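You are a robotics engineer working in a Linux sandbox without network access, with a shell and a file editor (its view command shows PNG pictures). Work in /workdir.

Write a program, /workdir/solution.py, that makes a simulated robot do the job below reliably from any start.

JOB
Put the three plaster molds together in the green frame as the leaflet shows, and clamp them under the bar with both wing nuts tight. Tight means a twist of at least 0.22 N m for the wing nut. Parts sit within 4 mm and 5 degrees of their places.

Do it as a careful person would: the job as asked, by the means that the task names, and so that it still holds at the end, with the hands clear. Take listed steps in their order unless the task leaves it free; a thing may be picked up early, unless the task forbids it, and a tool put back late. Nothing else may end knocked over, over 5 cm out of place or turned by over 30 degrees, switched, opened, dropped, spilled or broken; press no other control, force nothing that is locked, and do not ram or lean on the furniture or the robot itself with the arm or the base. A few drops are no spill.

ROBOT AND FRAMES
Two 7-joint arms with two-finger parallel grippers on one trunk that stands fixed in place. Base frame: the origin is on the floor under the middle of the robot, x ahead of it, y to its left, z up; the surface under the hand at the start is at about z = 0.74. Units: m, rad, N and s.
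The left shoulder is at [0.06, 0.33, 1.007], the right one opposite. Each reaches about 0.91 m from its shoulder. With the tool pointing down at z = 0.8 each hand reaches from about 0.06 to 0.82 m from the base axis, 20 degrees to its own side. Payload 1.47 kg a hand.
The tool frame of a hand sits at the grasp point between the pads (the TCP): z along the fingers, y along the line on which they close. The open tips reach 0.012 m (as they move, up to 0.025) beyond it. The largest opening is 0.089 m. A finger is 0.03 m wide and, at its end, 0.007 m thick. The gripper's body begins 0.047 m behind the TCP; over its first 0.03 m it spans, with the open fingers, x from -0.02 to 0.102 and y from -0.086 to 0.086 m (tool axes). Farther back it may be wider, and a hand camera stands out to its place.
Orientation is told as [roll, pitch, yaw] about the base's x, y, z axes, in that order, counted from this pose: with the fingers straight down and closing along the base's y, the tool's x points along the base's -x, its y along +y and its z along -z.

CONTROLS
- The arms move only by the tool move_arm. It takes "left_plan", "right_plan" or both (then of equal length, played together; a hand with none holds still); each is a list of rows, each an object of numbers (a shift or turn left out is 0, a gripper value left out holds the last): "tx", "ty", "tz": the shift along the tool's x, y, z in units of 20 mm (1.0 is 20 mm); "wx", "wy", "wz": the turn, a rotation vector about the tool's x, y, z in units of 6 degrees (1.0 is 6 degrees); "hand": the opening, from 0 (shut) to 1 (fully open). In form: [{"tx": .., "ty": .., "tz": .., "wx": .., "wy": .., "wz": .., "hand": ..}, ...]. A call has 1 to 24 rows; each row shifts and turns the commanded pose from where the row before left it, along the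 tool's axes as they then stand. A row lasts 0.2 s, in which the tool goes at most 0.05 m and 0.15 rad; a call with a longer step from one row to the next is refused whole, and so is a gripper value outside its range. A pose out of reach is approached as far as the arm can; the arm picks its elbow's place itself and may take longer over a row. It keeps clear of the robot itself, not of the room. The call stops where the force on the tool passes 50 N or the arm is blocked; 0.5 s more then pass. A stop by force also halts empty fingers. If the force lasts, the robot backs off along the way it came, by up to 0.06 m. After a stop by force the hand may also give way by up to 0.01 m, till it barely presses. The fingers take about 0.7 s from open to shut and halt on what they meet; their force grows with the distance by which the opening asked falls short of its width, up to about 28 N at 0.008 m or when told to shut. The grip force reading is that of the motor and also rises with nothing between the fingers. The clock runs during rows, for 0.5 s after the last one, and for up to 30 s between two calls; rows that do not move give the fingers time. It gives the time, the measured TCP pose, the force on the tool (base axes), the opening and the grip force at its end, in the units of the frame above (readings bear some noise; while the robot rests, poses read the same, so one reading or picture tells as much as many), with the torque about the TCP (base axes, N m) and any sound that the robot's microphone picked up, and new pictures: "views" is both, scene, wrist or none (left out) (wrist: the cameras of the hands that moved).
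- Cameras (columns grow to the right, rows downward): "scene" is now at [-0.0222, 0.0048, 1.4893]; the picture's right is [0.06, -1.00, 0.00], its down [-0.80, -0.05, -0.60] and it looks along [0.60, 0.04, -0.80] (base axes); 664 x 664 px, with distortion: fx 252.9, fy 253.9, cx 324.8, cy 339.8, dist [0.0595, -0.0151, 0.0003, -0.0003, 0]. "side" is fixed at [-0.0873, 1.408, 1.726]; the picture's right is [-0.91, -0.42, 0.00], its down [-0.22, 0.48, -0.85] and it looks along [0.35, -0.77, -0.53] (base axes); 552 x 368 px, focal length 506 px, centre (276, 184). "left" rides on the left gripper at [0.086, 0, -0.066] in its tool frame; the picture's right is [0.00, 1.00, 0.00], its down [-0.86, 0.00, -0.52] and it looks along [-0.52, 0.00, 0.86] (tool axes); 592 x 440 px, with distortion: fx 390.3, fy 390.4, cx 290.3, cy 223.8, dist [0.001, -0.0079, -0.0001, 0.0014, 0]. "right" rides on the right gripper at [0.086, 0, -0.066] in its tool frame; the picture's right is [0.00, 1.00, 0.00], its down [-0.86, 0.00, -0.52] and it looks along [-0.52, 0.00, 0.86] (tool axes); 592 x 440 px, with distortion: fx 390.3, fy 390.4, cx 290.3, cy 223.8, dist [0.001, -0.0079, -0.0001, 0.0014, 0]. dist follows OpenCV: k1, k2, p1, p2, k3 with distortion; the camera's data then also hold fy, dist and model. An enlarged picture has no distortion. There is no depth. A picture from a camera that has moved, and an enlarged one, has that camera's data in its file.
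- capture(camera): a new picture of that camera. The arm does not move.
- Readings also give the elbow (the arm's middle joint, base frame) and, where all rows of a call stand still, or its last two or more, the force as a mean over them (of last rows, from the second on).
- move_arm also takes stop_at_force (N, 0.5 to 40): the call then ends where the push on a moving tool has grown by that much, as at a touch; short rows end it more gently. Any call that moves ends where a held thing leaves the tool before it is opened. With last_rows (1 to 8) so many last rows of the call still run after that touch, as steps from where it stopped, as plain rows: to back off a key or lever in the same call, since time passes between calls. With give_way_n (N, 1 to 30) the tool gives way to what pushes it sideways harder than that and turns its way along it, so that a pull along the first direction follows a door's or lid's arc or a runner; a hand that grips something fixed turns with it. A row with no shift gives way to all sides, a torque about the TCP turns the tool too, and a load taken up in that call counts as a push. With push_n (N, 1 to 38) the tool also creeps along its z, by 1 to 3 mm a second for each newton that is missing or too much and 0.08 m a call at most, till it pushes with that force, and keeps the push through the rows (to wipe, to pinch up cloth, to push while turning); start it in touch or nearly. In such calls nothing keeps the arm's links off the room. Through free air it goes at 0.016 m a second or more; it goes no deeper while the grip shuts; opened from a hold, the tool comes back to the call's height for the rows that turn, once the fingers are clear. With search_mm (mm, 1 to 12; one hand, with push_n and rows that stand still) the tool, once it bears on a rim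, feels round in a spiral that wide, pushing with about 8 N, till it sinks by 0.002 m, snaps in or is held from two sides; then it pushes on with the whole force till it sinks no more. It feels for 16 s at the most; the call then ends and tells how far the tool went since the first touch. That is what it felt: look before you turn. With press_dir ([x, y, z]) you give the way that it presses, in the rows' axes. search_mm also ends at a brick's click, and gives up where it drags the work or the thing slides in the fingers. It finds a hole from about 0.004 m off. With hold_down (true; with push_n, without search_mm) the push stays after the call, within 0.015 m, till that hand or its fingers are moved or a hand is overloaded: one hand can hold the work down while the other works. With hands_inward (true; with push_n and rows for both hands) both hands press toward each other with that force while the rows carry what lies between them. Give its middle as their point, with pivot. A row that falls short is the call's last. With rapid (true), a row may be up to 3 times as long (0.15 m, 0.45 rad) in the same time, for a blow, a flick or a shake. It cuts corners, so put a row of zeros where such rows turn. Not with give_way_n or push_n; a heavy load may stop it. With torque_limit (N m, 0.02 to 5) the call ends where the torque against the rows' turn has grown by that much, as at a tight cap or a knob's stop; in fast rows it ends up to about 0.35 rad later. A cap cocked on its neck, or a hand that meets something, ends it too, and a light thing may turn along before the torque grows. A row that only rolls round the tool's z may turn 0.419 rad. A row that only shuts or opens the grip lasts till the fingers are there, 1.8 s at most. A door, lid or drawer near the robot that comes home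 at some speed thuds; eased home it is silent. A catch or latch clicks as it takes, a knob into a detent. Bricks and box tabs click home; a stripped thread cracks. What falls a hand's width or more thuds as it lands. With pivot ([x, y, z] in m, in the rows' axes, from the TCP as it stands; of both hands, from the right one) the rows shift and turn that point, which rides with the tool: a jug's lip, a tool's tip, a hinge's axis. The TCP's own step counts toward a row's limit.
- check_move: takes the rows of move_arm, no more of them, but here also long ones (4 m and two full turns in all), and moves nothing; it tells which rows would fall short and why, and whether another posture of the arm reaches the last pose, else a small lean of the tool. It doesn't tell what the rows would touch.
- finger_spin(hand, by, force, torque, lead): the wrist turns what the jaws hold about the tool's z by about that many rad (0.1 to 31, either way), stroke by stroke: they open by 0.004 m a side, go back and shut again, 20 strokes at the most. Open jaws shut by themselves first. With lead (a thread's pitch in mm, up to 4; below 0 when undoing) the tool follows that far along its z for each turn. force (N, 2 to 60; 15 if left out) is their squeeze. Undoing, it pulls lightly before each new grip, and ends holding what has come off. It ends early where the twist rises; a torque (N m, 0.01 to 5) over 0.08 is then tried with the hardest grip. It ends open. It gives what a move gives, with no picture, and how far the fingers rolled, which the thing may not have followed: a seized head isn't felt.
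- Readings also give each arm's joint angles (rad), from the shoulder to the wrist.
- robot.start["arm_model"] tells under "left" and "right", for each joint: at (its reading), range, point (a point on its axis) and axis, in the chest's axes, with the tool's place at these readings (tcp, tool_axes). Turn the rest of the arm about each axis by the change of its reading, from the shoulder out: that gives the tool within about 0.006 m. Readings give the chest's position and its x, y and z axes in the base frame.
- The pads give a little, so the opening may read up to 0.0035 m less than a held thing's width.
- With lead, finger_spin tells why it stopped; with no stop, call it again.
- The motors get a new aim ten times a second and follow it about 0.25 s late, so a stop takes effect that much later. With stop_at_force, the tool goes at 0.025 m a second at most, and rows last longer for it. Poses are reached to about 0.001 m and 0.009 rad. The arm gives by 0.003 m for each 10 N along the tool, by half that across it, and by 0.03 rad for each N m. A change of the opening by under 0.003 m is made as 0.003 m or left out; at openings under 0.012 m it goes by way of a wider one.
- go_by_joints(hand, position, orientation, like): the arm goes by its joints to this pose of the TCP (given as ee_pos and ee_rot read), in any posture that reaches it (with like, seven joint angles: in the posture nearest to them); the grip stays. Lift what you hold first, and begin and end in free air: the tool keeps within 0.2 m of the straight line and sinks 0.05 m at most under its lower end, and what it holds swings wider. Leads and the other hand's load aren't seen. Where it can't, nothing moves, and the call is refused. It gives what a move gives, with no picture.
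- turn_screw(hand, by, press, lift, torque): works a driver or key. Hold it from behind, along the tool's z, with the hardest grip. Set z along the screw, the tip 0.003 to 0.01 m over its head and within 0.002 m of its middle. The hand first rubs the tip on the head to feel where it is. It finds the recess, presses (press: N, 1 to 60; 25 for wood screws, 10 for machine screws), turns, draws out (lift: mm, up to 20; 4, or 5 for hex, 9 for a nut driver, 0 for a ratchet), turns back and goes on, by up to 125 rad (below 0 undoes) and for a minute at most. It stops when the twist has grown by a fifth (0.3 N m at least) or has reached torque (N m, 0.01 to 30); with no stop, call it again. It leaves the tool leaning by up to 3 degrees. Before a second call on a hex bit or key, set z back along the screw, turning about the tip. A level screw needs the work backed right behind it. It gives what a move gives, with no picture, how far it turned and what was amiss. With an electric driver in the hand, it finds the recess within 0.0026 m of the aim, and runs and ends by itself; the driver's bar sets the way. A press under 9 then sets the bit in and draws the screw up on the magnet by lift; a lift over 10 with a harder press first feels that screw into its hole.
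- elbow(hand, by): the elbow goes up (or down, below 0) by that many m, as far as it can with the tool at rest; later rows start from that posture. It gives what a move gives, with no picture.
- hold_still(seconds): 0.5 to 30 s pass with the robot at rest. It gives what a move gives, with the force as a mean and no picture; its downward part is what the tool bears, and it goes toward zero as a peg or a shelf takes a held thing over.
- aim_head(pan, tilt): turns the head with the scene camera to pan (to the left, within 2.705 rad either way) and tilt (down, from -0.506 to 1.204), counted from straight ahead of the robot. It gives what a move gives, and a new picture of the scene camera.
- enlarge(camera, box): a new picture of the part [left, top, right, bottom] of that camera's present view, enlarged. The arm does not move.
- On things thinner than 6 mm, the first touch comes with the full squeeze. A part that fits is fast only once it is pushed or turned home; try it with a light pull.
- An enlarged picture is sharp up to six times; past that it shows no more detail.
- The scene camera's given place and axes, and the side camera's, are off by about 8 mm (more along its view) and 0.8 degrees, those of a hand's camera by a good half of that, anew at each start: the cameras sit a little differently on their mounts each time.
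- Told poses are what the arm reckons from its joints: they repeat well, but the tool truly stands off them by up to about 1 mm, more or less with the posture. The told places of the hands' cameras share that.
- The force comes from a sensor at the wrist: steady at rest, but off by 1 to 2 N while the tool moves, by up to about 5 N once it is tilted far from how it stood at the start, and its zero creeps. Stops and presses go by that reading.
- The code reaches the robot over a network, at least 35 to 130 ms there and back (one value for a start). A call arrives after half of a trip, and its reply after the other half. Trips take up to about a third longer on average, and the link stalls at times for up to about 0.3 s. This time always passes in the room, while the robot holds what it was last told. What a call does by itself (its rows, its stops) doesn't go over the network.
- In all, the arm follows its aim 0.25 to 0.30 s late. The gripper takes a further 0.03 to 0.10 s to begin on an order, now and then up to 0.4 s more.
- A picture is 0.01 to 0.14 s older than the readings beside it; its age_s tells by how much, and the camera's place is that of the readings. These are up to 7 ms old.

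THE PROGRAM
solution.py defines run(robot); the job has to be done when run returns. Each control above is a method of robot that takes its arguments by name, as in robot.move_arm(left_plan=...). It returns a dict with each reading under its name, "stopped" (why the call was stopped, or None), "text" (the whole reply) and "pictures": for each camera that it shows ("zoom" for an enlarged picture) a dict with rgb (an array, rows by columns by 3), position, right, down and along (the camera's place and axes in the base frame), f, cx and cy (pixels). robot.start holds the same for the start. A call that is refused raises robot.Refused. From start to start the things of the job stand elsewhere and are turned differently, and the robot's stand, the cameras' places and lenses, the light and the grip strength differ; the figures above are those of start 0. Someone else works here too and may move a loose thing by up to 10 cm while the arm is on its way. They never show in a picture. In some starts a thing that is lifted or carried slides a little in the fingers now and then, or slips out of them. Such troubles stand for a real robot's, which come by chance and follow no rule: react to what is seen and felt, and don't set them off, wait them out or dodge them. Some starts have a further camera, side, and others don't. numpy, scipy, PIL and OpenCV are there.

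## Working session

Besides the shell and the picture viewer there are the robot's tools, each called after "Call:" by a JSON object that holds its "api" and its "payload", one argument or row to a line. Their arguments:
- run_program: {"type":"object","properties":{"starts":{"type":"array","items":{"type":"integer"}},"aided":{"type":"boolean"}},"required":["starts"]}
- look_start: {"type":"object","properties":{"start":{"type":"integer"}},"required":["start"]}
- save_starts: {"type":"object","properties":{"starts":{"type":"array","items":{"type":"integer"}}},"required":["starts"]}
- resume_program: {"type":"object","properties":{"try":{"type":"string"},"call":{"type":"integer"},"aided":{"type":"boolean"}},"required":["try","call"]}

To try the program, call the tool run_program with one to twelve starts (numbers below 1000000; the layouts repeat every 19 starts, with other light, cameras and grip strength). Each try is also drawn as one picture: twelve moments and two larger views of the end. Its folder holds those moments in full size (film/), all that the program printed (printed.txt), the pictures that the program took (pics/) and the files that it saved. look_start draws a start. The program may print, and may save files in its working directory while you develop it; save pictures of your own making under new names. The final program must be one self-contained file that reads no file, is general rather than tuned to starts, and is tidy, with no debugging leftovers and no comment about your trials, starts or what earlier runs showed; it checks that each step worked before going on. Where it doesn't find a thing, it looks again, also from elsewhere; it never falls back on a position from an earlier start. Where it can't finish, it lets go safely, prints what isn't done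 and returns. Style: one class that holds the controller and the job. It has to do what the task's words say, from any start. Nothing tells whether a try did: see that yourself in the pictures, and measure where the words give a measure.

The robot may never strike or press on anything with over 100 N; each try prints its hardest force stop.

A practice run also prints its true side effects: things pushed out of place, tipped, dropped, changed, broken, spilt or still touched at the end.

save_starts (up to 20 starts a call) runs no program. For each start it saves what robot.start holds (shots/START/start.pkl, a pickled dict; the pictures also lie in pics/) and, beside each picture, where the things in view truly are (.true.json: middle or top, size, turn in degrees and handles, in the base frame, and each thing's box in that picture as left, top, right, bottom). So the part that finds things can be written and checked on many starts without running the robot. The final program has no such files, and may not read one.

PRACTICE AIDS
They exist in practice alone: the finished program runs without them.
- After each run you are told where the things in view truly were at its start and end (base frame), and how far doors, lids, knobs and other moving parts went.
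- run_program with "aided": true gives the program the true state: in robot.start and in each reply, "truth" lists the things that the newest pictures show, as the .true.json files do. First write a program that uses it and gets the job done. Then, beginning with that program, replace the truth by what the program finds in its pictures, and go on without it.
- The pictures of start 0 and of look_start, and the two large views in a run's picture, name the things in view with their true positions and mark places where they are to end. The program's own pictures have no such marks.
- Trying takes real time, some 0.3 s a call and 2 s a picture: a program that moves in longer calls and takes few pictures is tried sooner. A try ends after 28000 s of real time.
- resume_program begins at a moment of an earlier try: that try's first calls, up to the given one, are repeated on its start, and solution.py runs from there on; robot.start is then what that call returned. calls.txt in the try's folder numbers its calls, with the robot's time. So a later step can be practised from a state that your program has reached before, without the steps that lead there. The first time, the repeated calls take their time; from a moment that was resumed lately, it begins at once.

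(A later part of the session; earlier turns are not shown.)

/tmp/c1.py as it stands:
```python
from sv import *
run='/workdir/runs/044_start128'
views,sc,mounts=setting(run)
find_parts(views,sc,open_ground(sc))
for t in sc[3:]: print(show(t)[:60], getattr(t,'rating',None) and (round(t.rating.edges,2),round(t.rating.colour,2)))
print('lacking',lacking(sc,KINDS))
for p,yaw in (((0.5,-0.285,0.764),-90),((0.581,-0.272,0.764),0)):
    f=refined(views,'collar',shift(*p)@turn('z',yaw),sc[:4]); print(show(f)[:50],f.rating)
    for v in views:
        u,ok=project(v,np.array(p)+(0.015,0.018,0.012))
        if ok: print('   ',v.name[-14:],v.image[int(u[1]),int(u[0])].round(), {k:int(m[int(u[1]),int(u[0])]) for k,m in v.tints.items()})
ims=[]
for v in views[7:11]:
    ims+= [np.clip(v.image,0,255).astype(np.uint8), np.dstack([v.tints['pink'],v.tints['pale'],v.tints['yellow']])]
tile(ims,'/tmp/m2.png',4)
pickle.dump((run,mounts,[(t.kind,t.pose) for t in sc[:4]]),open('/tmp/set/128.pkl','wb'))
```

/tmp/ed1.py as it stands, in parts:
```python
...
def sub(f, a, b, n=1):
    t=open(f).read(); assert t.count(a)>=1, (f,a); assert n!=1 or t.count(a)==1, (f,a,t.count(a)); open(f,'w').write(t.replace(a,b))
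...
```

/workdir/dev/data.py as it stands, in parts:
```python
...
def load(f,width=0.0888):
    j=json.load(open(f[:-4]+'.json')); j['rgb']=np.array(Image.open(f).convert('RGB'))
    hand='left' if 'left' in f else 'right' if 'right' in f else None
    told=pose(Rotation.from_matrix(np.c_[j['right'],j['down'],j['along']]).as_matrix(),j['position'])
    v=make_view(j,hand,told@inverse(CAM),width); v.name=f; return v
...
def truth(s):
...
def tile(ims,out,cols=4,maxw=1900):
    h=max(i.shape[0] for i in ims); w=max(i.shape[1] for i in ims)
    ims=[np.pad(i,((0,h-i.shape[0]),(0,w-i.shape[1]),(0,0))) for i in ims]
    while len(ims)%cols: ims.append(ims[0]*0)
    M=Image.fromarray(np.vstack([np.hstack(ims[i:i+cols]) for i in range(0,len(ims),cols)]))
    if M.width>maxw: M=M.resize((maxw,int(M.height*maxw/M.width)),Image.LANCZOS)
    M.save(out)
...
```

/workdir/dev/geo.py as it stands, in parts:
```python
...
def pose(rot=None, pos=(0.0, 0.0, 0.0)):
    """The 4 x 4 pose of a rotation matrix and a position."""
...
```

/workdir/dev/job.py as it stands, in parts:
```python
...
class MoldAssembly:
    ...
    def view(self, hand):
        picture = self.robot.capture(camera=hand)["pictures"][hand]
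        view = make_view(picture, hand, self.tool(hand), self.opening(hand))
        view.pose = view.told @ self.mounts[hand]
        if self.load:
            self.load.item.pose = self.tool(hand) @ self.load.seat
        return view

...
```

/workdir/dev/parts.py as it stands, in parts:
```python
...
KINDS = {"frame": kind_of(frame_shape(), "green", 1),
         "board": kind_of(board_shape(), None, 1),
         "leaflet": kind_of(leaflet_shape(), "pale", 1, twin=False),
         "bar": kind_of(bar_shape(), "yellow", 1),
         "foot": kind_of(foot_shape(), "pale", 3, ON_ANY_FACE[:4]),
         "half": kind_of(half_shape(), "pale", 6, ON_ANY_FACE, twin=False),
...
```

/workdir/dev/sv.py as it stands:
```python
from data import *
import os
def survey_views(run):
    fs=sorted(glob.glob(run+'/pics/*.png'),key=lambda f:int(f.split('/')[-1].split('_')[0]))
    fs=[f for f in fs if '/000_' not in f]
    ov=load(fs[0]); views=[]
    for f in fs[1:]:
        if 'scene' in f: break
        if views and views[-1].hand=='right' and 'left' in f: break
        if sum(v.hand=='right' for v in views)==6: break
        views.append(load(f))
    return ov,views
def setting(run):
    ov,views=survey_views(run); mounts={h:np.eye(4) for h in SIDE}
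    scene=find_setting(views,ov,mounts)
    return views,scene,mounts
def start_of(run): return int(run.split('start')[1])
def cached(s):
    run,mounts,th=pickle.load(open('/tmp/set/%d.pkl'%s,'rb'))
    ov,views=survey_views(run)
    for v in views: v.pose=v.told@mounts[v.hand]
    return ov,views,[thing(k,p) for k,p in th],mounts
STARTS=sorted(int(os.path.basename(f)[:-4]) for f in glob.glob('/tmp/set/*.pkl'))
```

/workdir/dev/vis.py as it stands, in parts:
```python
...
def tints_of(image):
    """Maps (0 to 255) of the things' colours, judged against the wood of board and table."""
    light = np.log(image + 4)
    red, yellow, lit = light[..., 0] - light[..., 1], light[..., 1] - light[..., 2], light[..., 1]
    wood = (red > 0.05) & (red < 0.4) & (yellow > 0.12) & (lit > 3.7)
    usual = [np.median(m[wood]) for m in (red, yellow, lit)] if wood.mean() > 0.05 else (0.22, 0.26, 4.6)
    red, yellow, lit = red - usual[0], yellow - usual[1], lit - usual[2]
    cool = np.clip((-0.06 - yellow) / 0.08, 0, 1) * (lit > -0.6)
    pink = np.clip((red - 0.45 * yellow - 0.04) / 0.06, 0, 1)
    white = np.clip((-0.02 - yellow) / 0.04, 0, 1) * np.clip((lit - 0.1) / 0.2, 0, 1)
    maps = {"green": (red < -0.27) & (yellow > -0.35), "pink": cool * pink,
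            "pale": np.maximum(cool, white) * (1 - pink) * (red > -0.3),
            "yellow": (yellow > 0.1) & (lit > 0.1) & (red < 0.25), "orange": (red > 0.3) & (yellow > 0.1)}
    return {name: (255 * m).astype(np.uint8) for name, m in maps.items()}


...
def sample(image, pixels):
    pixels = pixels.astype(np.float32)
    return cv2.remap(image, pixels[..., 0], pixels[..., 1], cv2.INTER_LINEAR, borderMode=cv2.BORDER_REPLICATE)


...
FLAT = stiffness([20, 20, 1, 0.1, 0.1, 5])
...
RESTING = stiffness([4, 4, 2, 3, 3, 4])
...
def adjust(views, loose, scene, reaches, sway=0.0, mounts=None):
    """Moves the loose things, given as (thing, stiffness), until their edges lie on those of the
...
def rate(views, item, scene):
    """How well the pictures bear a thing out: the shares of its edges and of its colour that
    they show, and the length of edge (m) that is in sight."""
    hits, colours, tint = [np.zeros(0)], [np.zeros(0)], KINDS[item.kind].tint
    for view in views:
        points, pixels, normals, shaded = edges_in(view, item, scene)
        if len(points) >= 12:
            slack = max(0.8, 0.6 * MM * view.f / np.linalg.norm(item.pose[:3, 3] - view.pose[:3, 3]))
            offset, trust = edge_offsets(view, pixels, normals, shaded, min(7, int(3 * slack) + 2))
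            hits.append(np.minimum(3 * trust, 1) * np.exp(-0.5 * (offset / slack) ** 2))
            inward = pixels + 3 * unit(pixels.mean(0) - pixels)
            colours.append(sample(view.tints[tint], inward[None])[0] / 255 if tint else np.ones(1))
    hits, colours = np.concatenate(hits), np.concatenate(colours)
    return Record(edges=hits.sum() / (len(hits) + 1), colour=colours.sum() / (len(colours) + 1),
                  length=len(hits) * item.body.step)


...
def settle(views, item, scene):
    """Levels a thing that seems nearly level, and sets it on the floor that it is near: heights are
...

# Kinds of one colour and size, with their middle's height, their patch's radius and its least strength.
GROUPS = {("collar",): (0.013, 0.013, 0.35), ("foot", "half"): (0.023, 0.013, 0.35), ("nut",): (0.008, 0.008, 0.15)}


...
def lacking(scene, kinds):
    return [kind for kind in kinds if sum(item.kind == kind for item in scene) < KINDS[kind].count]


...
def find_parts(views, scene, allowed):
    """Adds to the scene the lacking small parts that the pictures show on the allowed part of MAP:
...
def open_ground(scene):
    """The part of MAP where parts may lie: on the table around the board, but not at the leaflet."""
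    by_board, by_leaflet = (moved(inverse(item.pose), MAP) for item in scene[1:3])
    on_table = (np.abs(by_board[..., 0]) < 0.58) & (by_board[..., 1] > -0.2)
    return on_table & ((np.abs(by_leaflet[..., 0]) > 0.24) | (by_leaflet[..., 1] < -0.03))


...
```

```bash
cd /workdir/dev; cat > /tmp/c2.py <<'E'
from sv import *
ov,views=survey_views('/workdir/runs/044_start128')
ims=[]
for v in views[6:12]:
    ims+= [np.clip(v.image,0,255).astype(np.uint8), np.dstack([v.tints['pink'],v.tints['pale'],v.tints['yellow']])]
tile(ims,'/tmp/m2.png',4)
# exposure over all surveys
rows=[]
for s in STARTS:
    run=pickle.load(open('/tmp/set/%d.pkl'%s,'rb'))[0]
    fs=sorted(glob.glob(run+'/pics/*.png'),key=lambda f:int(f.split('/')[-1].split('_')[0]))
    out=[]
    for h in ('left','right'):
        g=[f for f in fs if h in f and '/000_' not in f][:6]
        im=np.concatenate([np.array(Image.open(f).convert('RGB')).reshape(-1,3) for f in g]).astype(float)
        out.append('%s med %s clip %s'%(h[0],np.median(im,0).round(),((im>=252).mean(0)*100).round(1)))
    print(s,*out)
E
./py /tmp/c2.py
```

```text
38 l med [120.  96.  72.] clip [1.5 0.5 0. ] r med [112.  94.  67.] clip [1.8 0.8 0.3]
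39 l med [101.  85.  69.] clip [0.5 0.  0. ] r med [113.  95.  74.] clip [1.8 1.  0.3]
40 l med [123. 104.  80.] clip [1.6 1.3 0.5] r med [135. 121.  93.] clip [6.1 3.8 1.8]
44 l med [129. 105.  83.] clip [0.8 0.7 0.5] r med [132. 110.  86.] clip [1.4 0.1 0. ]
45 l med [130. 106.  83.] clip [3.5 1.6 0.7] r med [130. 116.  91.] clip [2.4 2.5 1.8]
46 l med [110.  88.  64.] clip [0.6 0.  0. ] r med [126. 108.  80.] clip [3.9 1.9 0.4]
47 l med [111.  93.  74.] clip [0.2 0.  0. ] r med [123. 109.  86.] clip [2.1 1.3 0.7]
48 l med [122. 101.  75.] clip [1.4 1.  0. ] r med [138. 119.  93.] clip [6.8 2.6 2. ]
49 l med [89. 78. 56.] clip [0. 0. 0.] r med [87. 79. 58.] clip [0.  0.  0.2]
50 l med [110.  94.  74.] clip [0.1 0.1 0.1] r med [132. 121. 101.] clip [4.5 2.8 2.5]
51 l med [128. 105.  85.] clip [3.2 2.2 1.6] r med [135. 114.  91.] clip [4.2 1.5 0.9]
52 l med [109.  88.  64.] clip [1.4 0.7 0. ] r med [96. 80. 57.] clip [0. 0. 0.]
53 l med [110.  96.  77.] clip [1.2 1.1 0.6] r med [102.  98.  80.] clip [0.  0.5 0.5]
54 l med [144. 110.  83.] clip [4.  1.8 0.4] r med [127. 104.  75.] clip [2.5 0.6 0.1]
55 l med [110.  93.  75.] clip [0.7 0.4 0.1] r med [101.  95.  80.] clip [0.  0.3 0.4]
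56 l med [137. 115.  87.] clip [2.8 1.9 1. ] r med [150. 125.  89.] clip [8.3 2.2 0.7]
57 l med [111.  93.  76.] clip [0.6 0.2 0.1] r med [107.  93.  76.] clip [0.6 0.6 0.3]
58 l med [104.  85.  65.] clip [0.4 0.  0. ] r med [105.  89.  69.] clip [0.1 0.  0. ]
59 l med [118.  93.  70.] clip [0.3 0.  0. ] r med [132. 113.  87.] clip [4.1 1.6 1.1]
60 l med [121.  99.  76.] clip [1.7 1.1 0.3] r med [128. 112.  86.] clip [3.1 1.7 0.8]
61 l med [128. 103.  80.] clip [2.5 1.8 1. ] r med [117.  97.  74.] clip [1.  0.3 0. ]
62 l med [115.  98.  79.] clip [0.3 0.5 0.2] r med [131. 111.  87.] clip [5.  1.8 0.8]
63 l med [125. 103.  78.] clip [1.6 1.  0.1] r med [120. 105.  80.] clip [0.4 0.4 0.2]
64 l med [123.  96.  71.] clip [1.9 0.4 0. ] r med [125. 102.  75.] clip [1.9 0.  0. ]
65 l med [115.  85.  60.] clip [1.7 0.2 0. ] r med [73. 62. 46.] clip [0. 0. 0.]
66 l med [118.  98.  76.] clip [0.5 0.4 0.2] r med [132. 119.  94.] clip [4.4 2.6 1.7]
67 l med [138. 116.  90.] clip [4.4 3.  1.7] r med [143. 123.  92.] clip [7.7 3.  1.5]
68 l med [116.  98.  80.] clip [1.7 1.2 0.8] r med [115. 108.  89.] clip [0.4 1.5 1.5]
69 l med [120.  95.  72.] clip [1.6 0.8 0. ] r med [101.  85.  64.] clip [0. 0. 0.]
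70 l med [113.  94.  74.] clip [1.5 1.1 0.2] r med [112.  96.  73.] clip [0.4 0.2 0.1]
71 l med [130. 109.  88.] clip [2.5 1.7 1.4] r med [123. 110.  88.] clip [2.2 1.6 0.9]
72 l med [94. 77. 61.] clip [0.1 0.  0. ] r med [100.  89.  69.] clip [0.1 0.1 0.1]
73 l med [120.  99.  75.] clip [0.8 0.2 0.1] r med [128. 109.  79.] clip [3.2 1.3 0.3]
74 l med [121. 101.  80.] clip [0.9 0.6 0.4] r med [129. 107.  84.] clip [2.9 0.6 0.1]
75 l med [117.  97.  74.] clip [0.9 0.7 0. ] r med [131. 111.  87.] clip [3.7 1.2 0.6]
76 l med [146. 122.  96.] clip [5.7 2.7 1.9] r med [121. 113.  92.] clip [1.5 2.3 2.2]
77 l med [109.  85.  62.] clip [1.3 0.4 0. ] r med [109.  92.  70.] clip [0.7 0.2 0. ]
78 l med [127. 102.  76.] clip [2.  1.4 0.3] r med [126. 103.  74.] clip [2.5 0.8 0. ]
86 l med [127. 105.  76.] clip [3.3 2.6 1. ] r med [132. 113.  82.] clip [4.3 2.1 0.5]
91 l med [122.  97.  73.] clip [2.5 1.6 0.5] r med [122. 100.  76.] clip [3.  1.4 0.3]
100 l med [118. 100.  77.] clip [0.4 0.5 0. ] r med [140. 122.  91.] clip [4.6 1.9 1.1]
101 l med [125.  95.  66.] clip [1.4 0.2 0. ] r med [124. 110.  82.] clip [2.8 1.7 0.8]
102 l med [113.  95.  72.] clip [0.6 0.4 0.2] r med [114. 101.  75.] clip [0.2 0.1 0. ]
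103 l med [124. 107.  83.] clip [0.  0.3 0.3] r med [150. 124.  92.] clip [10.2  2.   1. ]
104 l med [119.  99.  78.] clip [0.2 0.  0. ] r med [148. 131. 102.] clip [8.7 4.2 2.6]
105 l med [121.  97.  73.] clip [2.  0.7 0. ] r med [123. 108.  88.] clip [0.9 0.7 0.6]
106 l med [126. 106.  83.] clip [2.8 2.2 0.9] r med [140. 124.  94.] clip [7.3 3.8 2.5]
107 l med [105.  88.  67.] clip [0.5 0.3 0.2] r med [96. 80. 59.] clip [0.1 0.  0. ]
108 l med [122. 101.  78.] clip [1.5 1.2 0.4] r med [121. 108.  82.] clip [1.1 1.2 0.4]
109 l med [123. 103.  78.] clip [0.9 0.8 0.1] r med [147. 128.  96.] clip [7.3 2.5 1.5]
110 l med [132. 113.  92.] clip [3.5 2.9 2.2] r med [142. 127. 103.] clip [10.   5.1  3.9]
111 l med [107.  95.  79.] clip [0.  0.2 0.2] r med [128. 114.  92.] clip [5.5 2.6 1.9]
128 l med [122. 100.  76.] clip [0.7 0.5 0.1] r med [165. 135. 100.] clip [11.8  4.   1.7]
```

View /tmp/m2.png

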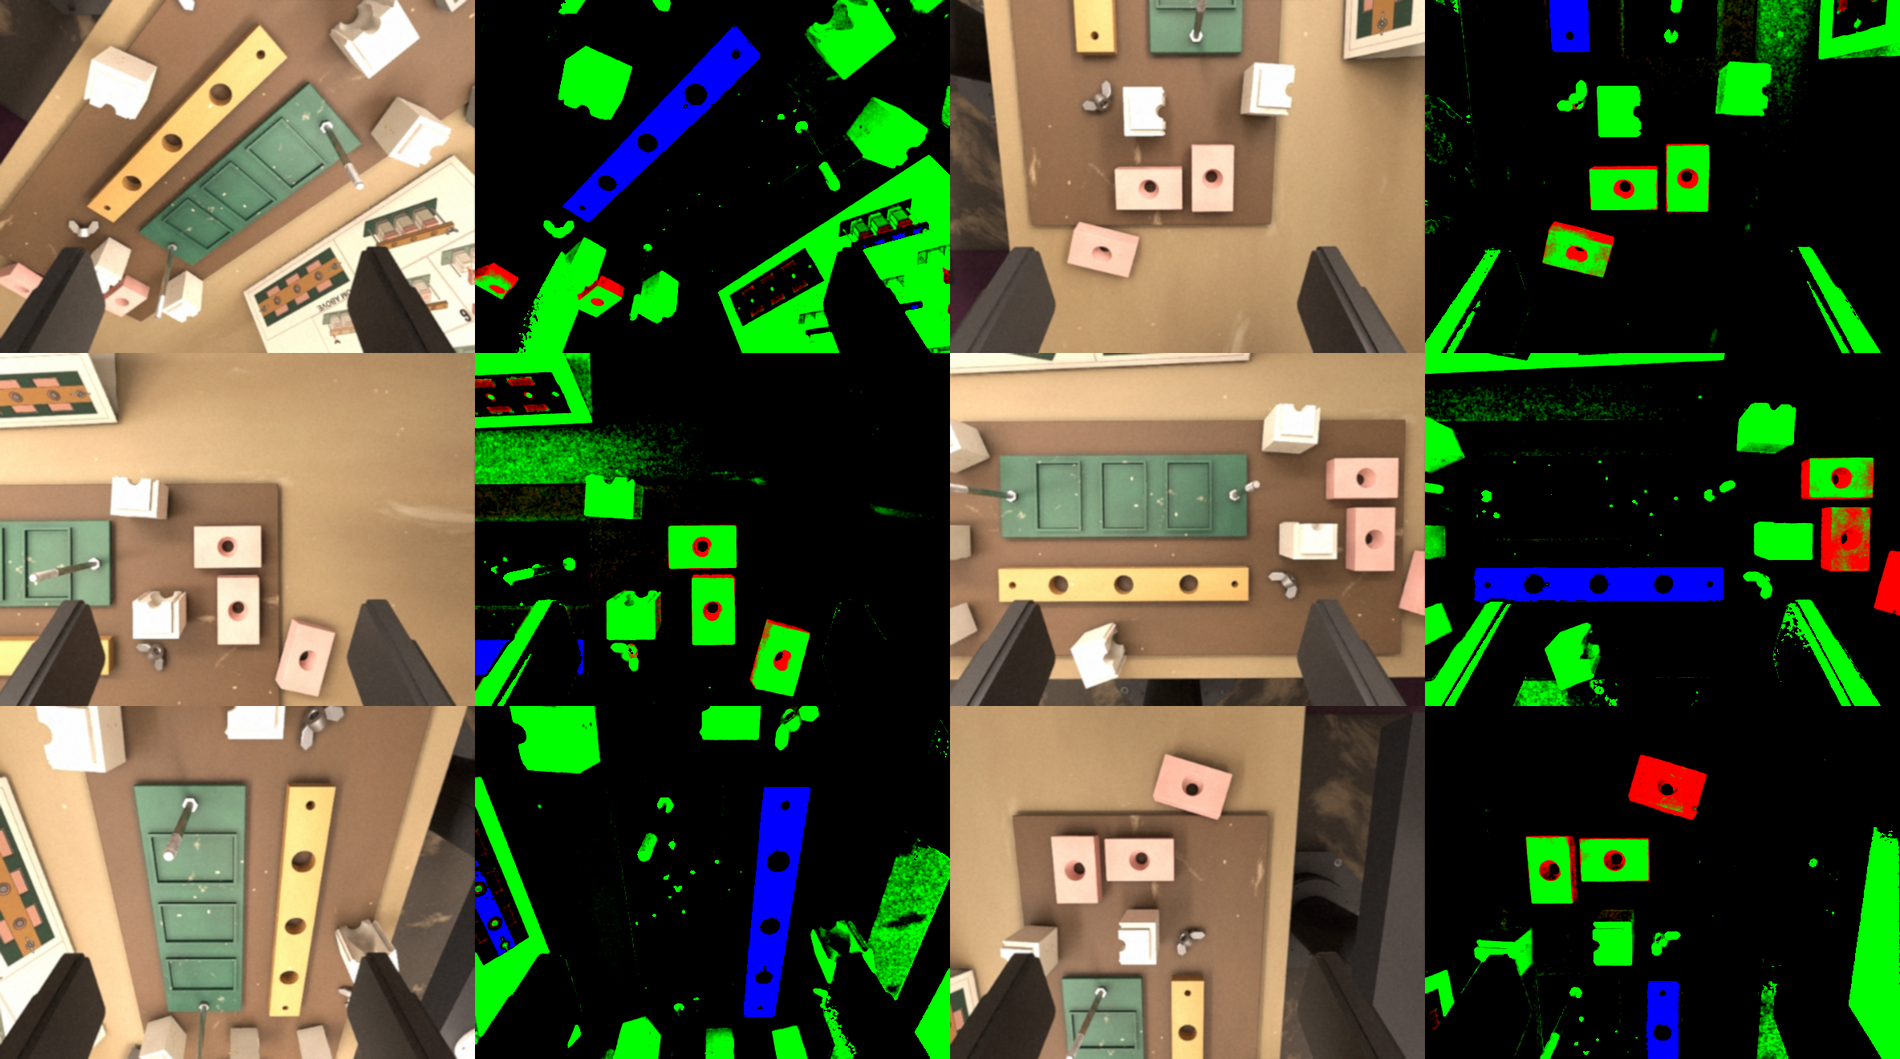

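```bash
cd /workdir/dev; sed -n 1,112p parts.py; grep -n "\.colour" job.py plan.py
```

```text
from geo import *
# ---------------------------------------------------------------- the things

TABLE, BOARD = 0.740, 0.752
FLOORS = BOARD + np.array([-12, 0, 10, 27, 89, 113, 131]) * MM
POCKETS, STUDS = (-88, 0, 88), (-150, 150)


def frame_shape():
    low, high = plate(334.6, 110.4, 0.8), plate(334.8, 110.8, 10)
    solids, rims = [np.r_[low - (0, 0, 0.8), high]], []
    for x in POCKETS:
        for s in (-1, 1):
            solids.append(block(x + 27.5 * s, x + 30.5 * s, -46.5, 46.5, 0, 15))
            solids.append(block(x - 30.5, x + 30.5, 43.25 * s, 46.5 * s, 0, 15))
        rims += [closed(plate(55, 86.5, 10, x)), closed(plate(55, 86.5, 15, x))[::-1],
                 closed(plate(61, 93, 15, x)), closed(plate(61, 93, 10, x))[::-1]]
    solids += [np.r_[ring(4, 0, x, 8), ring(4, 139, x, 8)] for x in STUDS]
    lines = cage(low, high) + [closed(ring(3, 139, x, 8)) for x in STUDS]
    return shape(solids, lines, [(x, 4, 20, 4, 137) for x in STUDS], 4, rims)


def bar_shape():
    low, high = plate(336, 44, -9), plate(336, 44, 9)
    holes = [ring(13.5, 9, x) for x in POCKETS] + [ring(5, 9, x, 12) for x in STUDS]
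    return shape([np.r_[low, high]], cage(low, high) + [closed(hole) for hole in holes], step=4)


def dished(height, side):
    """Solids and edges of a mold block with the tenons' recess in its top (1) or bottom (-1)."""
    z = side * height / 2
    back, face = plate(52, 84, -z), plate(52, 84, z)
    rim, floor = plate(41, 73, z), plate(38, 70, z - 5 * side)
    walls = [np.vstack([loop[[i - 1, i]] for loop in (back, face, rim, floor)]) for i in range(4)]
    return walls + [np.r_[back, plate(52, 84, z - 5 * side)]], cage(back, face) + cage(rim, floor)


def foot_shape():
    return shape(*dished(22, 1))


def collar_shape():
    solids, lines = dished(24, -1)
    return shape(solids, lines + [closed(ring(13, 12)), closed(ring(8, -7))])


def half_shape():
    """A mold half: the cavity faces -y, its neck is up, the ridge is at +x."""
    cavity = [(10, -33), (14.5, -24), (16, -15), (15.6, -5), (7, 19.6), (8, 33)]
    outline = np.array([[-20, -21], [-26, -21], [-26, 21], [26, 21], [26, -21], [23.8, -21],
                        [21.5, -23.3], [20, -21]], float)
    ends = [np.c_[outline, np.full(len(outline), z)] for z in (-28, 28)]
    solids = [block(-26, 26, -5, 21, -28, 28)]
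    lines = ends + [np.array([ends[0][i], ends[1][i]]) for i in (1, 2, 3, 4, 6)]
    for s, bore in ((-1, cavity[0][0]), (1, cavity[-1][0])):
        root, tip = rect(-20, 20, -21, 15, 28 * s), rect(-18.5, 18.5, -21, 13.5, 33 * s)
        mouth = ring(bore, 33 * s, 0, 16)[:9] - (0, 21, 0)
        lines += [root[[1, 2, 3, 0]], np.r_[mouth[:1], tip[[1, 2, 3, 0]], mouth[::-1]]]
        lines += [np.array(pair) for pair in zip(root, tip)]
        lines.append(np.array([[s * r, -21, z] for r, z in cavity]))
        solids.append(block(16 * s, 26 * s, -21, 21, -28, 28))
        solids.append(np.r_[rect(-20, 20, bore - 21, 15, 27 * s), rect(-18.5, 18.5, bore - 21, 13.5, 33 * s)])
        solids += [np.r_[rect(e * bore, e * 20, -21, 15, 28 * s), rect(e * bore, e * 18.5, -21, 13.5, 33 * s)]
                   for e in (-1, 1)]
    return shape(solids, lines)


def nut_shape():
    """A wing nut; its origin is 12 mm over its base."""
    wing = [(8.7, -9.3), (14.9, -7.8), (23, 2.4), (21.8, 10.8), (14, 11.1), (7.3, 0.2)]
    solids = [np.r_[ring(9.5, -12, 0, 12), ring(8.1, 0.2, 0, 12)]]
    lines = [closed(ring(r, z, 0, 14)) for r, z in ((9.5, -12), (8.1, 0.2), (4.85, 0.2), (4.85, -12))]
    for s in (-1, 1):
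        faces = [np.array([[s * x, y, z] for x, z in wing]) for y in (-1.65, 1.65)]
        solids.append(np.vstack(faces))
        lines += faces
    return shape(solids, lines, [(0, 9.5, -12, 8.1, 0.2)], 1.5)


def board_shape():
    """The board, and the table's front edge before it."""
    low, high = plate(780, 330, -12), plate(780, 330, 0)
    return shape([np.r_[low, high]], cage(low, high) + [rect(-390, 390, -205, 0, -12)[:2]], step=8)


def leaflet_shape():
    """The leaflet leans back (+y) on its wedge."""
    face = np.array([[-213, 0, 0], [213, 0, 0], [213, 160, 256], [-213, 160, 256]], float)
    wedge = np.r_[rect(-205, 205, 2, 190, 0), [[-205, 95, 150], [205, 95, 150]]]
    return shape([np.r_[face, face + (0, 2, -1)], wedge], [closed(face)], step=8)


def kind_of(body, tint, count, rests=((0, 0),), usual=1, twin=True):
    """A kind of thing. Its rests are turns about its x and y, the usual ones first; a twin looks
    the same half a turn on."""
    return Record(body=body, tint=tint, count=count, rests=[turn("xy", rest) for rest in rests], usual=usual,
                  spins=[turn("z", a) for a in ((0, 180) if twin else (0,))])


ON_ANY_FACE = ((0, 0), (180, 0), (90, 0), (0, 90), (-90, 0), (0, -90))
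KINDS = {"frame": kind_of(frame_shape(), "green", 1),
         "board": kind_of(board_shape(), None, 1),
         "leaflet": kind_of(leaflet_shape(), "pale", 1, twin=False),
         "bar": kind_of(bar_shape(), "yellow", 1),
         "foot": kind_of(foot_shape(), "pale", 3, ON_ANY_FACE[:4]),
         "half": kind_of(half_shape(), "pale", 6, ON_ANY_FACE, twin=False),
         "collar": kind_of(collar_shape(), "pink", 3, ON_ANY_FACE[:4]),
         "nut": kind_of(nut_shape(), "pale", 2, ((0, 0), (119, 0), (97.5, 11.5), (97.5, -11.5), (180, 0)), 4)}


def thing(kind, place):
    """A thing of the scene, with the slot that it fills, the riders that sit fast on it, the pose that
job.py:241:                if fit.rating.edges < (0.42 if fit.rating.colour > 0.3 and item.kind != "nut" else 0.55):
job.py:294:        LOG("  glance", "held" if self.load else "", show(fit, False), "e%.2f c%.2f l%.2f" % (fit.rating.edges, fit.rating.colour, fit.rating.length), "moved", (offset_of(fit.pose, expected) * np.repeat([1000, 57.3], 3)).round(1), "dz", round(1000 * fit.dz, 1))  #DBG
```

```bash
cd /workdir/dev; sed -n 150,214p job.py; echo ......; sed -n '/def do_step/,$p' job.py | head -5; grep -n "    def " job.py
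```

```text
        views, chain = [], self.chains[hand]
        self.grip(hand, FULL_OPENING)
        for x, y, distance, yaw, slope in stations:
            eye = (shift(centre[0] + x, centre[1] + SIDE[hand] * y, BOARD) @ turn("z", SIDE[hand] * yaw + 90)
                   @ turn("x", 90 + slope) @ shift(z=-distance))
            tool = self.above(hand, eye @ inverse(CAMERA), 0.03)
            inward = unit((chain.points[0] + (0.4, 0, 0) - tool[:3, 3]) * (1, 1, 0))
            tools = np.array([shift(*step * inward) @ tool for step in np.arange(0, 0.16, 0.03)])
            reachable = postures(chain, tools)[1] > 0
            if reachable.any() and self.travel(hand, tools[reachable.argmax()]):
                views.append(self.view(hand))
        return views

    def overview(self):
        """A view from the head that shows the frame, and where that lies."""
        for pan, tilt in ((0, 0.93), (0.4, 0.8), (-0.4, 0.8), (0, 0.6)):
            self.reply = self.robot.aim_head(pan=pan, tilt=tilt)
            view = make_view(self.reply["pictures"]["scene"])
            cells = patch_of([view], "green", [])
            if cells is not None:
                return view, cells.mean(0)
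        raise RuntimeError("the frame is nowhere to be seen")

    def survey(self):
        """Looks the whole table over with both hands."""
        LOG("SURVEY t", self.reply["t"])  #DBG
        self.park()
        overview, centre = self.overview()
        views = [view for hand in SIDE for view in self.tour(hand, centre, SURVEY)]
        if self.scene:
            self.revise(views, open_ground(self.scene))
        else:
            self.set_scene(views, overview)
        self.clear_doubts(views)

    def set_scene(self, views, overview):
        """Finds all things for the first time, and calibrates the hands' cameras by them."""
        self.scene, self.clutter = find_setting(views, overview, self.mounts), find_rag(views)
        if not self.scene:
            raise RuntimeError("the hands' cameras don't show the frame")
        self.frame, self.board = self.scene[:2]
        find_parts(views, self.scene, open_ground(self.scene))
        loose = [(item, RESTING) for item in self.scene if item.kind in ("foot", "half", "collar")]
        adjust(views, loose + [(self.frame, FLAT)], self.scene, (5, 4, 3), 0.5, self.mounts)
        self.frame.pose = self.anchor = shift(*self.frame.pose[:2, 3], BOARD) @ turn("z", heading(self.frame.pose))
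        for item in self.parts():
            settle(views, item, self.scene)
        self.take_stock()
        LOG("mounts", {h: (to_twist(m) * 1000).round(1) for h, m in self.mounts.items()})  #DBG
        for item in self.scene: LOG("   ", show(item))  #DBG

    def clear_doubts(self, views):
        """Looks from nearer at the loose parts that the views hardly bear out, and at the spots where they
        show the colour of a lacking part."""
        loose = but(self.parts(), *self.frame.riders)
        for spot in [item.pose[:3, 3] for item in loose if rate(views, item, self.scene).edges < 0.53]:
            self.inspect(spot, SECOND_LOOK)
        for kinds in GROUPS:
            tried = []
            while lacking(self.scene, kinds) and len(tried) < 4:
                spot = next_spot(views, kinds, BOARD, open_ground(self.scene), self.scene, tried)
                if spot is None:
                    break
                tried.append(spot)
                self.inspect(spot, SECOND_LOOK)
......
22:    def __init__(self, robot):
33:    def tool(self, hand):
37:    def opening(self, hand):
40:    def joints(self, hand):
43:    def site(self, *left_out):
46:    def send(self, hand, rows, **options):
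54:    def drive(self, hand, poses, **options):
69:    def poise(self, hand, goal):
75:    def feel(self, hand, goal, force=6.0, slow=0.008):
82:    def grip(self, hand, width):
85:    def envelope(self, hand):
92:    def raise_elbow(self, hand):
100:    def travel(self, hand, goal, close=False):
119:    def above(self, hand, tool, margin):
127:    def withdraw(self, hand, distance):
133:    def park(self):
140:    def view(self, hand):
148:    def tour(self, hand, centre, stations):
163:    def overview(self):
173:    def survey(self):
185:    def set_scene(self, views, overview):
201:    def clear_doubts(self, views):
216:    def track_frame(self, views, least):
226:    def revise(self, views, allowed):
257:    def inspect(self, spot, stations):
262:    def look_for(self, spot):
269:    def study_nuts(self):
281:    def glance(self, hand, item):
304:    def review(self, hand, item):
313:    def parts(self):
316:    def forget(self, item):
321:    def misfit(self, item, slot):  #DBG
324:    def sits_in(self, item, slot):
332:    def take_stock(self):
341:    def is_fast(self, item):
347:    def open_slots(self):
353:    def goal_in(self, kind, slot):
362:    def prospects(self, item, rough=False):
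368:    def choose(self, kind, places):
390:    def make_way(self, wanted, goals, loose):
395:        def nearness(other):
412:    def is_holding(self, hand, width, slack=0.006):
415:    def approach(self, item, hold):
421:    def take(self, item, hold):
453:    def let_go(self):
462:    def check_load(self):
470:    def present_hold(self):
473:    def set_down(self, move):
495:    def put_aside(self):
505:    def tool_for(self, move, aside=0.0, up=0.0):
509:    def line_up(self, move, aside, lead):
529:    def lower(self, hand, seated, lead, forces):
540:    def insert(self, move):
570:    def deliver(self, move):
590:    def carry_out(self, move):
619:    def get_rid_of_load(self):
633:    def roll(self, hand, degrees, pace, pitch=0.0, axis=np.eye(4), **options):
642:    def stroke_left(self, hand):
646:    def wind(self, hand, degrees, pace, **options):
653:    def start_thread(self, hand, zero):
671:    def regrip(self, hand, degrees=-180):
683:    def screw(self, hand, degrees, limit):
694:    def run_down(self, hand, hold):
702:    def twist(self, hand, zero, torque):
715:    def take_screwed(self, nut):
730:    def tighten(self):
751:    def assemble(self):
770:    def run(self):
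```

```bash
cd /workdir/dev; sed -n 300,452p job.py; echo .....; sed -n 586,632p job.py; echo ....; sed -n 748,800p job.py
```

```text
                seen = follow_neighbour(view, other, self.scene) or other.slot is None
        SAVE(view, self.scene)  #DBG
        return seen

    def review(self, hand, item):
        """Steps back from a part and sees how it lies."""
        if not (self.travel(hand, self.above(hand, self.aims[hand] @ shift(z=-0.03), 0.01))
                and self.glance(hand, item)):
            self.look_for(item.pose[:3, 3])
        self.take_stock()

    # ------------------------------------------------------------ keeping stock

    def parts(self):
        return [item for item in self.scene if item.kind in GRASPS]

    def forget(self, item):
        LOG("  forget", show(item))  #DBG
        self.scene = but(self.scene, item)
        self.frame.riders = but(self.frame.riders, item)

    def misfit(self, item, slot):  #DBG
        offset = inverse(self.frame.pose @ slot) @ item.pose  #DBG
        return np.hypot(*offset[:2, 3]), abs(offset[2, 3]), min(apart(offset, s)[1] for s in KINDS[item.kind].spins)  #DBG
    def sits_in(self, item, slot):
        """Whether a part is where a slot would have it, level and down; a nut is noted when it is screwed on."""
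        if item.kind == "nut":
            return item.slot is slot
        offset = inverse(self.frame.pose @ slot) @ item.pose
        down = abs(offset[2, 3]) < 1.5 * MM and offset[2, 2] > np.cos(np.radians(2))
        return down and alike(item.kind, offset, np.eye(4), 0.004, 4)

    def take_stock(self):
        """Notes which parts sit in their slots, and so ride with the frame; gives whether that has changed."""
        before = self.frame.riders
        for item in self.parts():
            item.slot = next((slot for kind, places in STEPS.values() for slot in places
                              if kind == item.kind and self.sits_in(item, slot)), None)
        self.frame.riders = [item for item in self.parts() if item.slot is not None]
        return bool(but(before, *self.frame.riders) or but(self.frame.riders, *before))

    def is_fast(self, item):
        """Whether a part can't have left its slot: it is screwed on, or has another one on it."""
        return item.slot is not None and (item.kind == "nut" or any(
            other.slot[2, 3] > item.slot[2, 3] and abs(other.slot[0, 3] - item.slot[0, 3]) < max(
                item.body.high[0], other.body.high[0]) for other in self.frame.riders))

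    def open_slots(self):
        """The leaflet's steps that aren't done, each with its kind and its empty slots."""
        steps = [(name, kind, but(places, *[item.slot for item in self.frame.riders]))
                 for name, (kind, places) in STEPS.items()]
        return [step for step in steps if step[2]]

    def goal_in(self, kind, slot):
        """Where a part belongs: in a mold, that goes by how the mold's other parts sit in the pocket."""
        offsets = [offset_of(item.pose, self.frame.pose @ item.slot @ spin) for item in self.frame.riders
                   for spin in KINDS[item.kind].spins if kind in ("half", "collar") and item.slot[0, 3] == slot[0, 3]
                   and apart(item.pose, self.frame.pose @ item.slot @ spin)[1] < 90]
        return nudged(self.frame.pose @ slot, np.mean(offsets or [np.zeros(6)], axis=0) * (1, 1, 0, 0, 0, 1))

    # ------------------------------------------------------------ choosing

    def prospects(self, item, rough=False):
        """The site around a part, and the holds that can take it there: also rough ones, if they will do."""
        site = self.site(item)
        grasps = GRASPS[item.kind] + (pinches(site, item) if rough and item.kind == "nut" else [])
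        return site, holds_at(site, self.chains, bearing(item), by_either_hand(grasps))

    def choose(self, kind, places):
        """The best next move towards filling one of the slots; None if there is none."""
        spins = [turn("z", a) for a in range(0, 360, 90)] if kind == "nut" else KINDS[kind].spins
        goals = [self.goal_in(kind, slot) @ spin for slot in places for spin in spins]
        loose = but(self.parts(), *self.frame.riders)
        options = [(item, *self.prospects(item)) for item in loose if item.kind == kind]
        for thorough in (False, True):
            moves = []
            for item, site, holds in options:
                move = (move_on(site, self.chains, free_spots(site, item), item, holds, goals) if thorough
                        else move_to_goal(site, self.chains, item, holds, goals))
                if move:
                    move.item, move.slot = item, None
                    if move.final:
                        move.slot = min(places, key=lambda slot: apart(self.frame.pose @ slot, move.target)[0])
                        move.spin = inverse(self.goal_in(kind, move.slot)) @ move.target
                    moves.append(move)
            best = min(moves, key=lambda move: move.cost, default=None)
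            if best and (thorough or best.cost < EASY):
                return best
        return self.make_way([item for item, _, _ in options], goals, loose) if options else None

    def make_way(self, wanted, goals, loose):
        """A move that takes aside the loose part nearest to the wanted ones or to their goals, or else
        a wanted one itself."""
        spots, reach = [item.pose for item in wanted] + goals, max(wanted[0].body.radius, 0.05)

        def nearness(other):
            return min(apart(other.pose, spot)[0] or 0.08 for spot in spots)

        for item in sorted(loose, key=nearness):
            if nearness(item) > reach + 0.08:
                break
            site, holds = self.prospects(item, rough=True)
            away = [(spot, cost) for spot, cost in free_spots(site, item)
                    if all(np.linalg.norm(spot - other[:2, 3]) > reach + 0.05 for other in spots)]
            move = move_aside(site, self.chains, away, item, holds)
            if move:
                move.item, move.slot = item, None
                return move
        return None

    # ------------------------------------------------------------ handling

    def is_holding(self, hand, width, slack=0.006):
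        return abs(self.opening(hand) - width) < slack and self.opening(hand) > 0.0015

    def approach(self, item, hold):
        """Brings the open fingers near a part and takes a close look; gives whether it is there."""
        self.grip(hold.hand, hold.width + 0.014)
        return (self.travel(hold.hand, self.above(hold.hand, bearing(item) @ hold.tool @ shift(z=-0.085), 0.01))
                and self.glance(hold.hand, item))

    def take(self, item, hold):
        """Closes the fingers on a part, from the floor up if it lies low; gives whether they hold it."""
        hand, site, tool = hold.hand, self.site(item), bearing(item) @ hold.tool
        depths = {gap: depth_in(site.tight, carried(tool, hand_skin(hold.width, gap))) for gap in (0.007, 0.005, GAP)}
        LOG("  depths", [round(1000 * float(v), 1) for v in depths.values()])  #DBG
        if depths[GAP] > 0.002:
            return False
        gap = next(gap for gap, depth in depths.items() if depth < depths[GAP] + MM or depth < -0.003)
        if gap < 0.007:
            self.grip(hand, hold.width + 2 * gap)
        if not self.travel(hand, backed_off(tool, 0.04), close=True):
            return False
        if depths[GAP] > -0.005 and not hold.final:
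            self.feel(hand, backed_off(tool, depths[GAP] - 0.003), 3.0, 0.014)
            growth = (finger_tip(hold.width) - finger_tip(hold.width + 2 * gap)) * -tool[2, 2]
            LOG("  floor at", round(1000 * (self.tool(hand)[2, 3] - tool[2, 3]), 1), round(growth * 1000, 1))  #DBG
            self.drive(hand, [backed_off(self.aims[hand], growth + MM * hold.rough)])
        else:
            self.feel(hand, tool)
        if apart(self.tool(hand), tool)[0] < 0.007 and self.tool(hand)[2, 3] < tool[2, 3] + 0.004:
            self.grip(hand, 0.0)
            error = (inverse(tool) @ self.tool(hand))[:3, 3]
            LOG("  width", self.opening(hand), round(hold.width, 4), (1000 * error).round(1))  #DBG
            if self.is_holding(hand, hold.width, 0.03 if hold.rough else 0.004):
                seat = inverse(tool) @ item.pose if hold.rough else inverse(hold.tool)
                self.load = Record(item=item, hand=hand, seat=shift(-error[0], 0, -error[2]) @ seat,
                                   width=round(self.opening(hand), 3), play=0.5 if hold.final else 6.0)
                return True
            self.grip(hand, hold.width + 2 * gap)
        self.withdraw(hand, 0.06)
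        return False

.....
        self.misses = []
        self.let_go()
        return True

    def carry_out(self, move):
        """Makes a move and sees how the part then lies; where something is amiss, it looks around."""
        hand, item, known = move.hold.hand, move.item, move.item.pose
        LOG("MOVE", show(item, False), hand, "final" if move.final else "park", round(move.cost, 1), "w", round(move.hold.width, 4), "rough" * move.hold.rough, "lean", round(lean_of(item.pose @ move.hold.tool)), round(lean_of(move.target @ move.hold.tool)), "to", move.target[:3, 3].round(3), "t", self.reply["t"])  #DBG
        if not self.approach(item, move.hold):
            print("A %s isn't seen where it was; looking for it." % item.kind)
            self.misses.append(bearing(item) @ move.hold.tool)
            self.look_for(item.pose[:3, 3])
        elif self.take_stock() or not alike(item.kind, known, item.pose, 0.012, 12):
            print("Things lie otherwise than was thought; planning anew.")
        elif not self.take(item, move.hold):
            print("A %s wasn't gripped; trying anew." % item.kind)
            self.misses.append(bearing(item) @ move.hold.tool)
            self.review(hand, item)
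        elif self.deliver(move):
            self.review(hand, item)
            if move.final and item.kind != "nut": LOG("  misfit", (np.array(self.misfit(item, move.slot)) * (1000, 1000, 1)).round(1))  #DBG
        else:
            self.misses.append(move.target @ move.hold.tool)
            if self.put_aside():
                print("A %s didn't go to its place, and was put aside." % item.kind)
                self.review(hand, item)
                self.look_for(move.target[:3, 3])
            else:
                spot = self.tool(hand)[:3, 3]
                self.get_rid_of_load()
                self.forget(item)
                self.look_for(spot)

    def get_rid_of_load(self):
        """Lowers what may still be in the fingers until it rests, and lets it go."""
        hand, kind = self.load.hand, self.load.item.kind
        if self.is_holding(hand, self.load.width):
            print("A %s is left where the hand stands." % kind)
            self.feel(hand, shift(z=TABLE - self.aims[hand][2, 3]) @ self.aims[hand], 4.0)
            self.let_go()
        else:
            print("A %s slipped out of the fingers." % kind)
            self.load = None
            self.withdraw(hand, 0.06)

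    # ------------------------------------------------------------ screwing

....

    # ------------------------------------------------------------ the whole

    def assemble(self):
        fresh = True
        for _ in range(90):
            steps = self.open_slots()
            if not steps:
                return
            _, kind, places = steps[0]
            if kind == "nut":
                self.study_nuts()
            move = self.choose(kind, places)
            if move:
                self.carry_out(move)
            elif fresh:
                raise RuntimeError("no way was found to go on with the " + steps[0][0])
            else:
                self.survey()
            fresh = move is None
        raise RuntimeError("too many tries")

    def run(self):
        try:
            for hand in SIDE:
                self.drive(hand, glide(self.aims[hand], shift(z=1.12 - self.aims[hand][2, 3]) @ self.aims[hand]))
                self.busy = hand
                self.park()
            self.survey()
            self.seen = len(self.scene)
            self.assemble()
            self.tighten()
            print("The molds are together and clamped.")
        except Exception as trouble:
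            import traceback; LOG(traceback.format_exc())  #DBG
            steps = [name for name, _, _ in self.open_slots()] if self.frame else list(STEPS)
            print("Stopped, as %s. Not done: %s." % (trouble, ", ".join(steps + ["tightening"])))
            if self.load:
                self.get_rid_of_load()
        self.park()
        STATE(self)  #DBG


def run(robot):
    MoldAssembly(robot).run()
```

```bash
cd /workdir/dev; mkdir -p /tmp/old && cp geo.py parts.py vis.py kin.py plan.py job.py /tmp/old/; cat > /tmp/e.py <<'E'
exec(open('/tmp/ed1.py').read())
sub('vis.py','''    """Maps (0 to 255) of the things' colours, judged against the wood of board and table."""''',
'''    """Maps (0 to 255) of the things' colours, judged against the wood of board and table. In glare,
    where red is saturated, pink looks pale."""''')
sub('vis.py','''    maps = {"green": (red < -0.27) & (yellow > -0.35), "pink": cool * pink,
''','''    maps = {"green": (red < -0.27) & (yellow > -0.35), "pink": cool * pink, "glare": cool * (image[..., 0] > 246),
''')
sub('vis.py','''            colours.append(sample(view.tints[tint], inward[None])[0] / 255 if tint else np.ones(1))
''','''            shares = [sample(view.tints[name], inward[None])[0] / 255 for name in (tint, "glare") if name]
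            colours.append(np.max(shares, axis=0))
''')
sub('vis.py','''# Kinds of one colour and size, with their middle's height, their patch's radius and its least strength.
GROUPS = {("collar",): (0.013, 0.013, 0.35), ("foot", "half"): (0.023, 0.013, 0.35), ("nut",): (0.008, 0.008, 0.15)}
''','''# Kinds that may show as a patch of the first one's colour, with its height, its radius and its least strength.
GROUPS = {("collar",): (0.013, 0.013, 0.35), ("foot", "half", "collar"): (0.023, 0.013, 0.35),
          ("nut",): (0.008, 0.008, 0.15)}
''')
E
python /tmp/e.py; diff /tmp/old/vis.py vis.py; ./py /tmp/c1.py 2>&1 | head -20
cat > /tmp/a12.py <<'E'
# survey check with a synthetic exposure: argv: part, parts, target median of red (0 = as it is)
from sv import *
import data, sv
part,parts_,target=int(sys.argv[1]),int(sys.argv[2]),float(sys.argv[3])
starts=[int(a) for a in sys.argv[4:]] or STARTS[part::parts_]
gains={}
mv=data.make_view
def bright(j,hand,*a):
    if hand and target: j['rgb']=np.clip(j['rgb']*gains[hand],0,255).astype(np.uint8)
    return mv(j,hand,*a)
data.make_view=bright
for s in starts:
    run=pickle.load(open('/tmp/set/%d.pkl'%s,'rb'))[0]
    fs=sorted(glob.glob(run+'/pics/*.png'),key=lambda f:int(f.split('/')[-1].split('_')[0]))
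    for h in ('left','right'):
        g=[f for f in fs if h in f and '/000_' not in f][:6]
        gains[h]=target/np.median([np.array(Image.open(f).convert('RGB'))[::4,::4,0] for f in g])
    t0=time.time()
    views,scene,mounts=setting(run)
    find_parts(views,scene,open_ground(scene))
    loose=[(i,RESTING) for i in scene if i.kind in ('foot','half','collar')]
    adjust(views,loose+[(scene[0],FLAT)],scene,(5,4,3),0.5,mounts)
    parts=scene[3:]
    for i in parts: settle(views,i,scene)
    R=[rate(views,i,scene).edges for i in parts]
    T=truth(s); bad=[]
    for i in parts:
        d=min([np.linalg.norm(t[1]-i.pose[:3,3]) for t in T if t[0]==i.kind]+[9])
        if d>0.005 or (i.kind in ('foot','collar') and i.pose[2,2]<0.9): bad.append('%s@%s'%(i.kind,(i.pose[:3,3]*1000).round()))
    fr=[t for t in T if t[0]=='frame'][0][1]
    print('%3d lack %s bad %s doubt %s med %.2f frame %s board %s %ds'%(s,lacking(scene,KINDS),bad,[(i.kind,round(float(r),2)) for i,r in zip(parts,R) if r<0.53],np.median(R),((scene[0].pose[:2,3]-fr[:2])*1000).round(1),((scene[1].pose[:2,3]-fr[:2]+(0.06,0))*1000).round(),time.time()-t0),flush=True)
E
(./py /tmp/a12.py 0 4 175 > /tmp/o0.txt 2>&1 &); (./py /tmp/a12.py 1 4 175 > /tmp/o1.txt 2>&1 &); sleep 480; cat /tmp/o0.txt /tmp/o1.txt
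```

```text
25c25,26
<     """Maps (0 to 255) of the things' colours, judged against the wood of board and table."""
---
>     """Maps (0 to 255) of the things' colours, judged against the wood of board and table. In glare,
>     where red is saturated, pink looks pale."""
34c35
<     maps = {"green": (red < -0.27) & (yellow > -0.35), "pink": cool * pink,
---
>     maps = {"green": (red < -0.27) & (yellow > -0.35), "pink": cool * pink, "glare": cool * (image[..., 0] > 246),
193c194,195
<             colours.append(sample(view.tints[tint], inward[None])[0] / 255 if tint else np.ones(1))
---
>             shares = [sample(view.tints[name], inward[None])[0] / 255 for name in (tint, "glare") if name]
>             colours.append(np.max(shares, axis=0))
261,262c263,265
< # Kinds of one colour and size, with their middle's height, their patch's radius and its least strength.
< GROUPS = {("collar",): (0.013, 0.013, 0.35), ("foot", "half"): (0.023, 0.013, 0.35), ("nut",): (0.008, 0.008, 0.15)}
---
> # Kinds that may show as a patch of the first one's colour, with its height, its radius and its least strength.
> GROUPS = {("collar",): (0.013, 0.013, 0.35), ("foot", "half", "collar"): (0.023, 0.013, 0.35),
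>           ("nut",): (0.008, 0.008, 0.15)}
bar    [440.22  52.04 761.29] yaw -90.1 up [-0. -0.  1.] til None
collar [ 434.38 -370.67  757.72] yaw 73.0 up [0.14 0.05 0.99 (np.float64(0.9), np.float64(0.94))
foot   [688.13 379.1  757.9 ] yaw 155.7 up [0.18 0.06 0.98]  (np.float64(0.8), np.float64(0.99))
foot   [376.64 434.3  763.  ] yaw 88.7 up [ 0. -0.  1.] tilt (np.float64(0.76), np.float64(0.99))
foot   [500.75 387.31 763.  ] yaw 89.9 up [ 0. -0.  1.] tilt (np.float64(0.73), np.float64(1.0))
half   [ 640.19 -164.98  785.  ] yaw 86.2 up [ 0. -0.  1.] t (np.float64(0.81), np.float64(0.95))
half   [623.49 267.54 785.  ] yaw 113.1 up [ 0. -0.  1.] til (np.float64(0.89), np.float64(0.95))
half   [385.62 291.28 785.  ] yaw 108.9 up [0. 0. 1.] tilt 0 (np.float64(0.87), np.float64(0.97))
half   [ 500.02 -188.28  785.  ] yaw 89.8 up [ 0. -0.  1.] t (np.float64(0.76), np.float64(0.95))
half   [500.58 292.14 785.  ] yaw -90.1 up [-0. -0.  1.] til (np.float64(0.81), np.float64(0.97))
half   [352.8   80.83 785.  ] yaw 20.0 up [-0.  0.  1.] tilt (np.float64(0.78), np.float64(0.9))
collar [ 581.02 -270.25  764.  ] yaw 0.3 up [0. 0. 1.] tilt  (np.float64(0.91), np.float64(0.89))
collar [ 499.93 -283.02  764.  ] yaw 89.9 up [-0. -0.  1.] t (np.float64(0.91), np.float64(0.9))
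nut    [342.84 195.31 759.18] yaw 115.5 up [ 0.    0.87 -0.4 (np.float64(0.74), np.float64(0.94))
nut    [ 438.83 -169.68  759.18] yaw -137.2 up [-0.    0.87  (np.float64(0.65), np.float64(0.82))
lacking []
collar [ 499.95 -283.36  763.14] yaw -90.0 up [0.  namespace(edges=np.float64(0.8953394520314819), colour=np.float64(0.905036524413687), length=2.0375)
    /035_right.png [91. 79. 70.] {'green': 0, 'pink': 0, 'glare': 0, 'pale': 255, 'yellow': 0, 'orange': 0}
    /038_right.png [254. 231. 203.] {'green': 0, 'pink': 0, 'glare': 255, 'pale': 255, 'yellow': 0, 'orange': 0}
    /040_right.png [252. 244. 217.] {'green': 0, 'pink': 0, 'glare': 255, 'pale': 255, 'yellow': 0, 'orange': 0}
 38 lack [] bad [] doubt [] med 0.68 frame [-0.5  0.1] board [-0.  5.] 171s
 45 lack [] bad [] doubt [('half', 0.52)] med 0.65 frame [-1.2  0.3] board [-1.  1.] 212s
 39 lack ['nut'] bad [] doubt [] med 0.73 frame [-1.3  1.2] board [-1.  0.] 167s
 46 lack [] bad [] doubt [] med 0.77 frame [-0.6  1.2] board [-0.  2.] 105s
 50 lack [] bad [] doubt [('half', 0.48)] med 0.70 frame [-0.  -0.1] board [0. 0.] 199s
```

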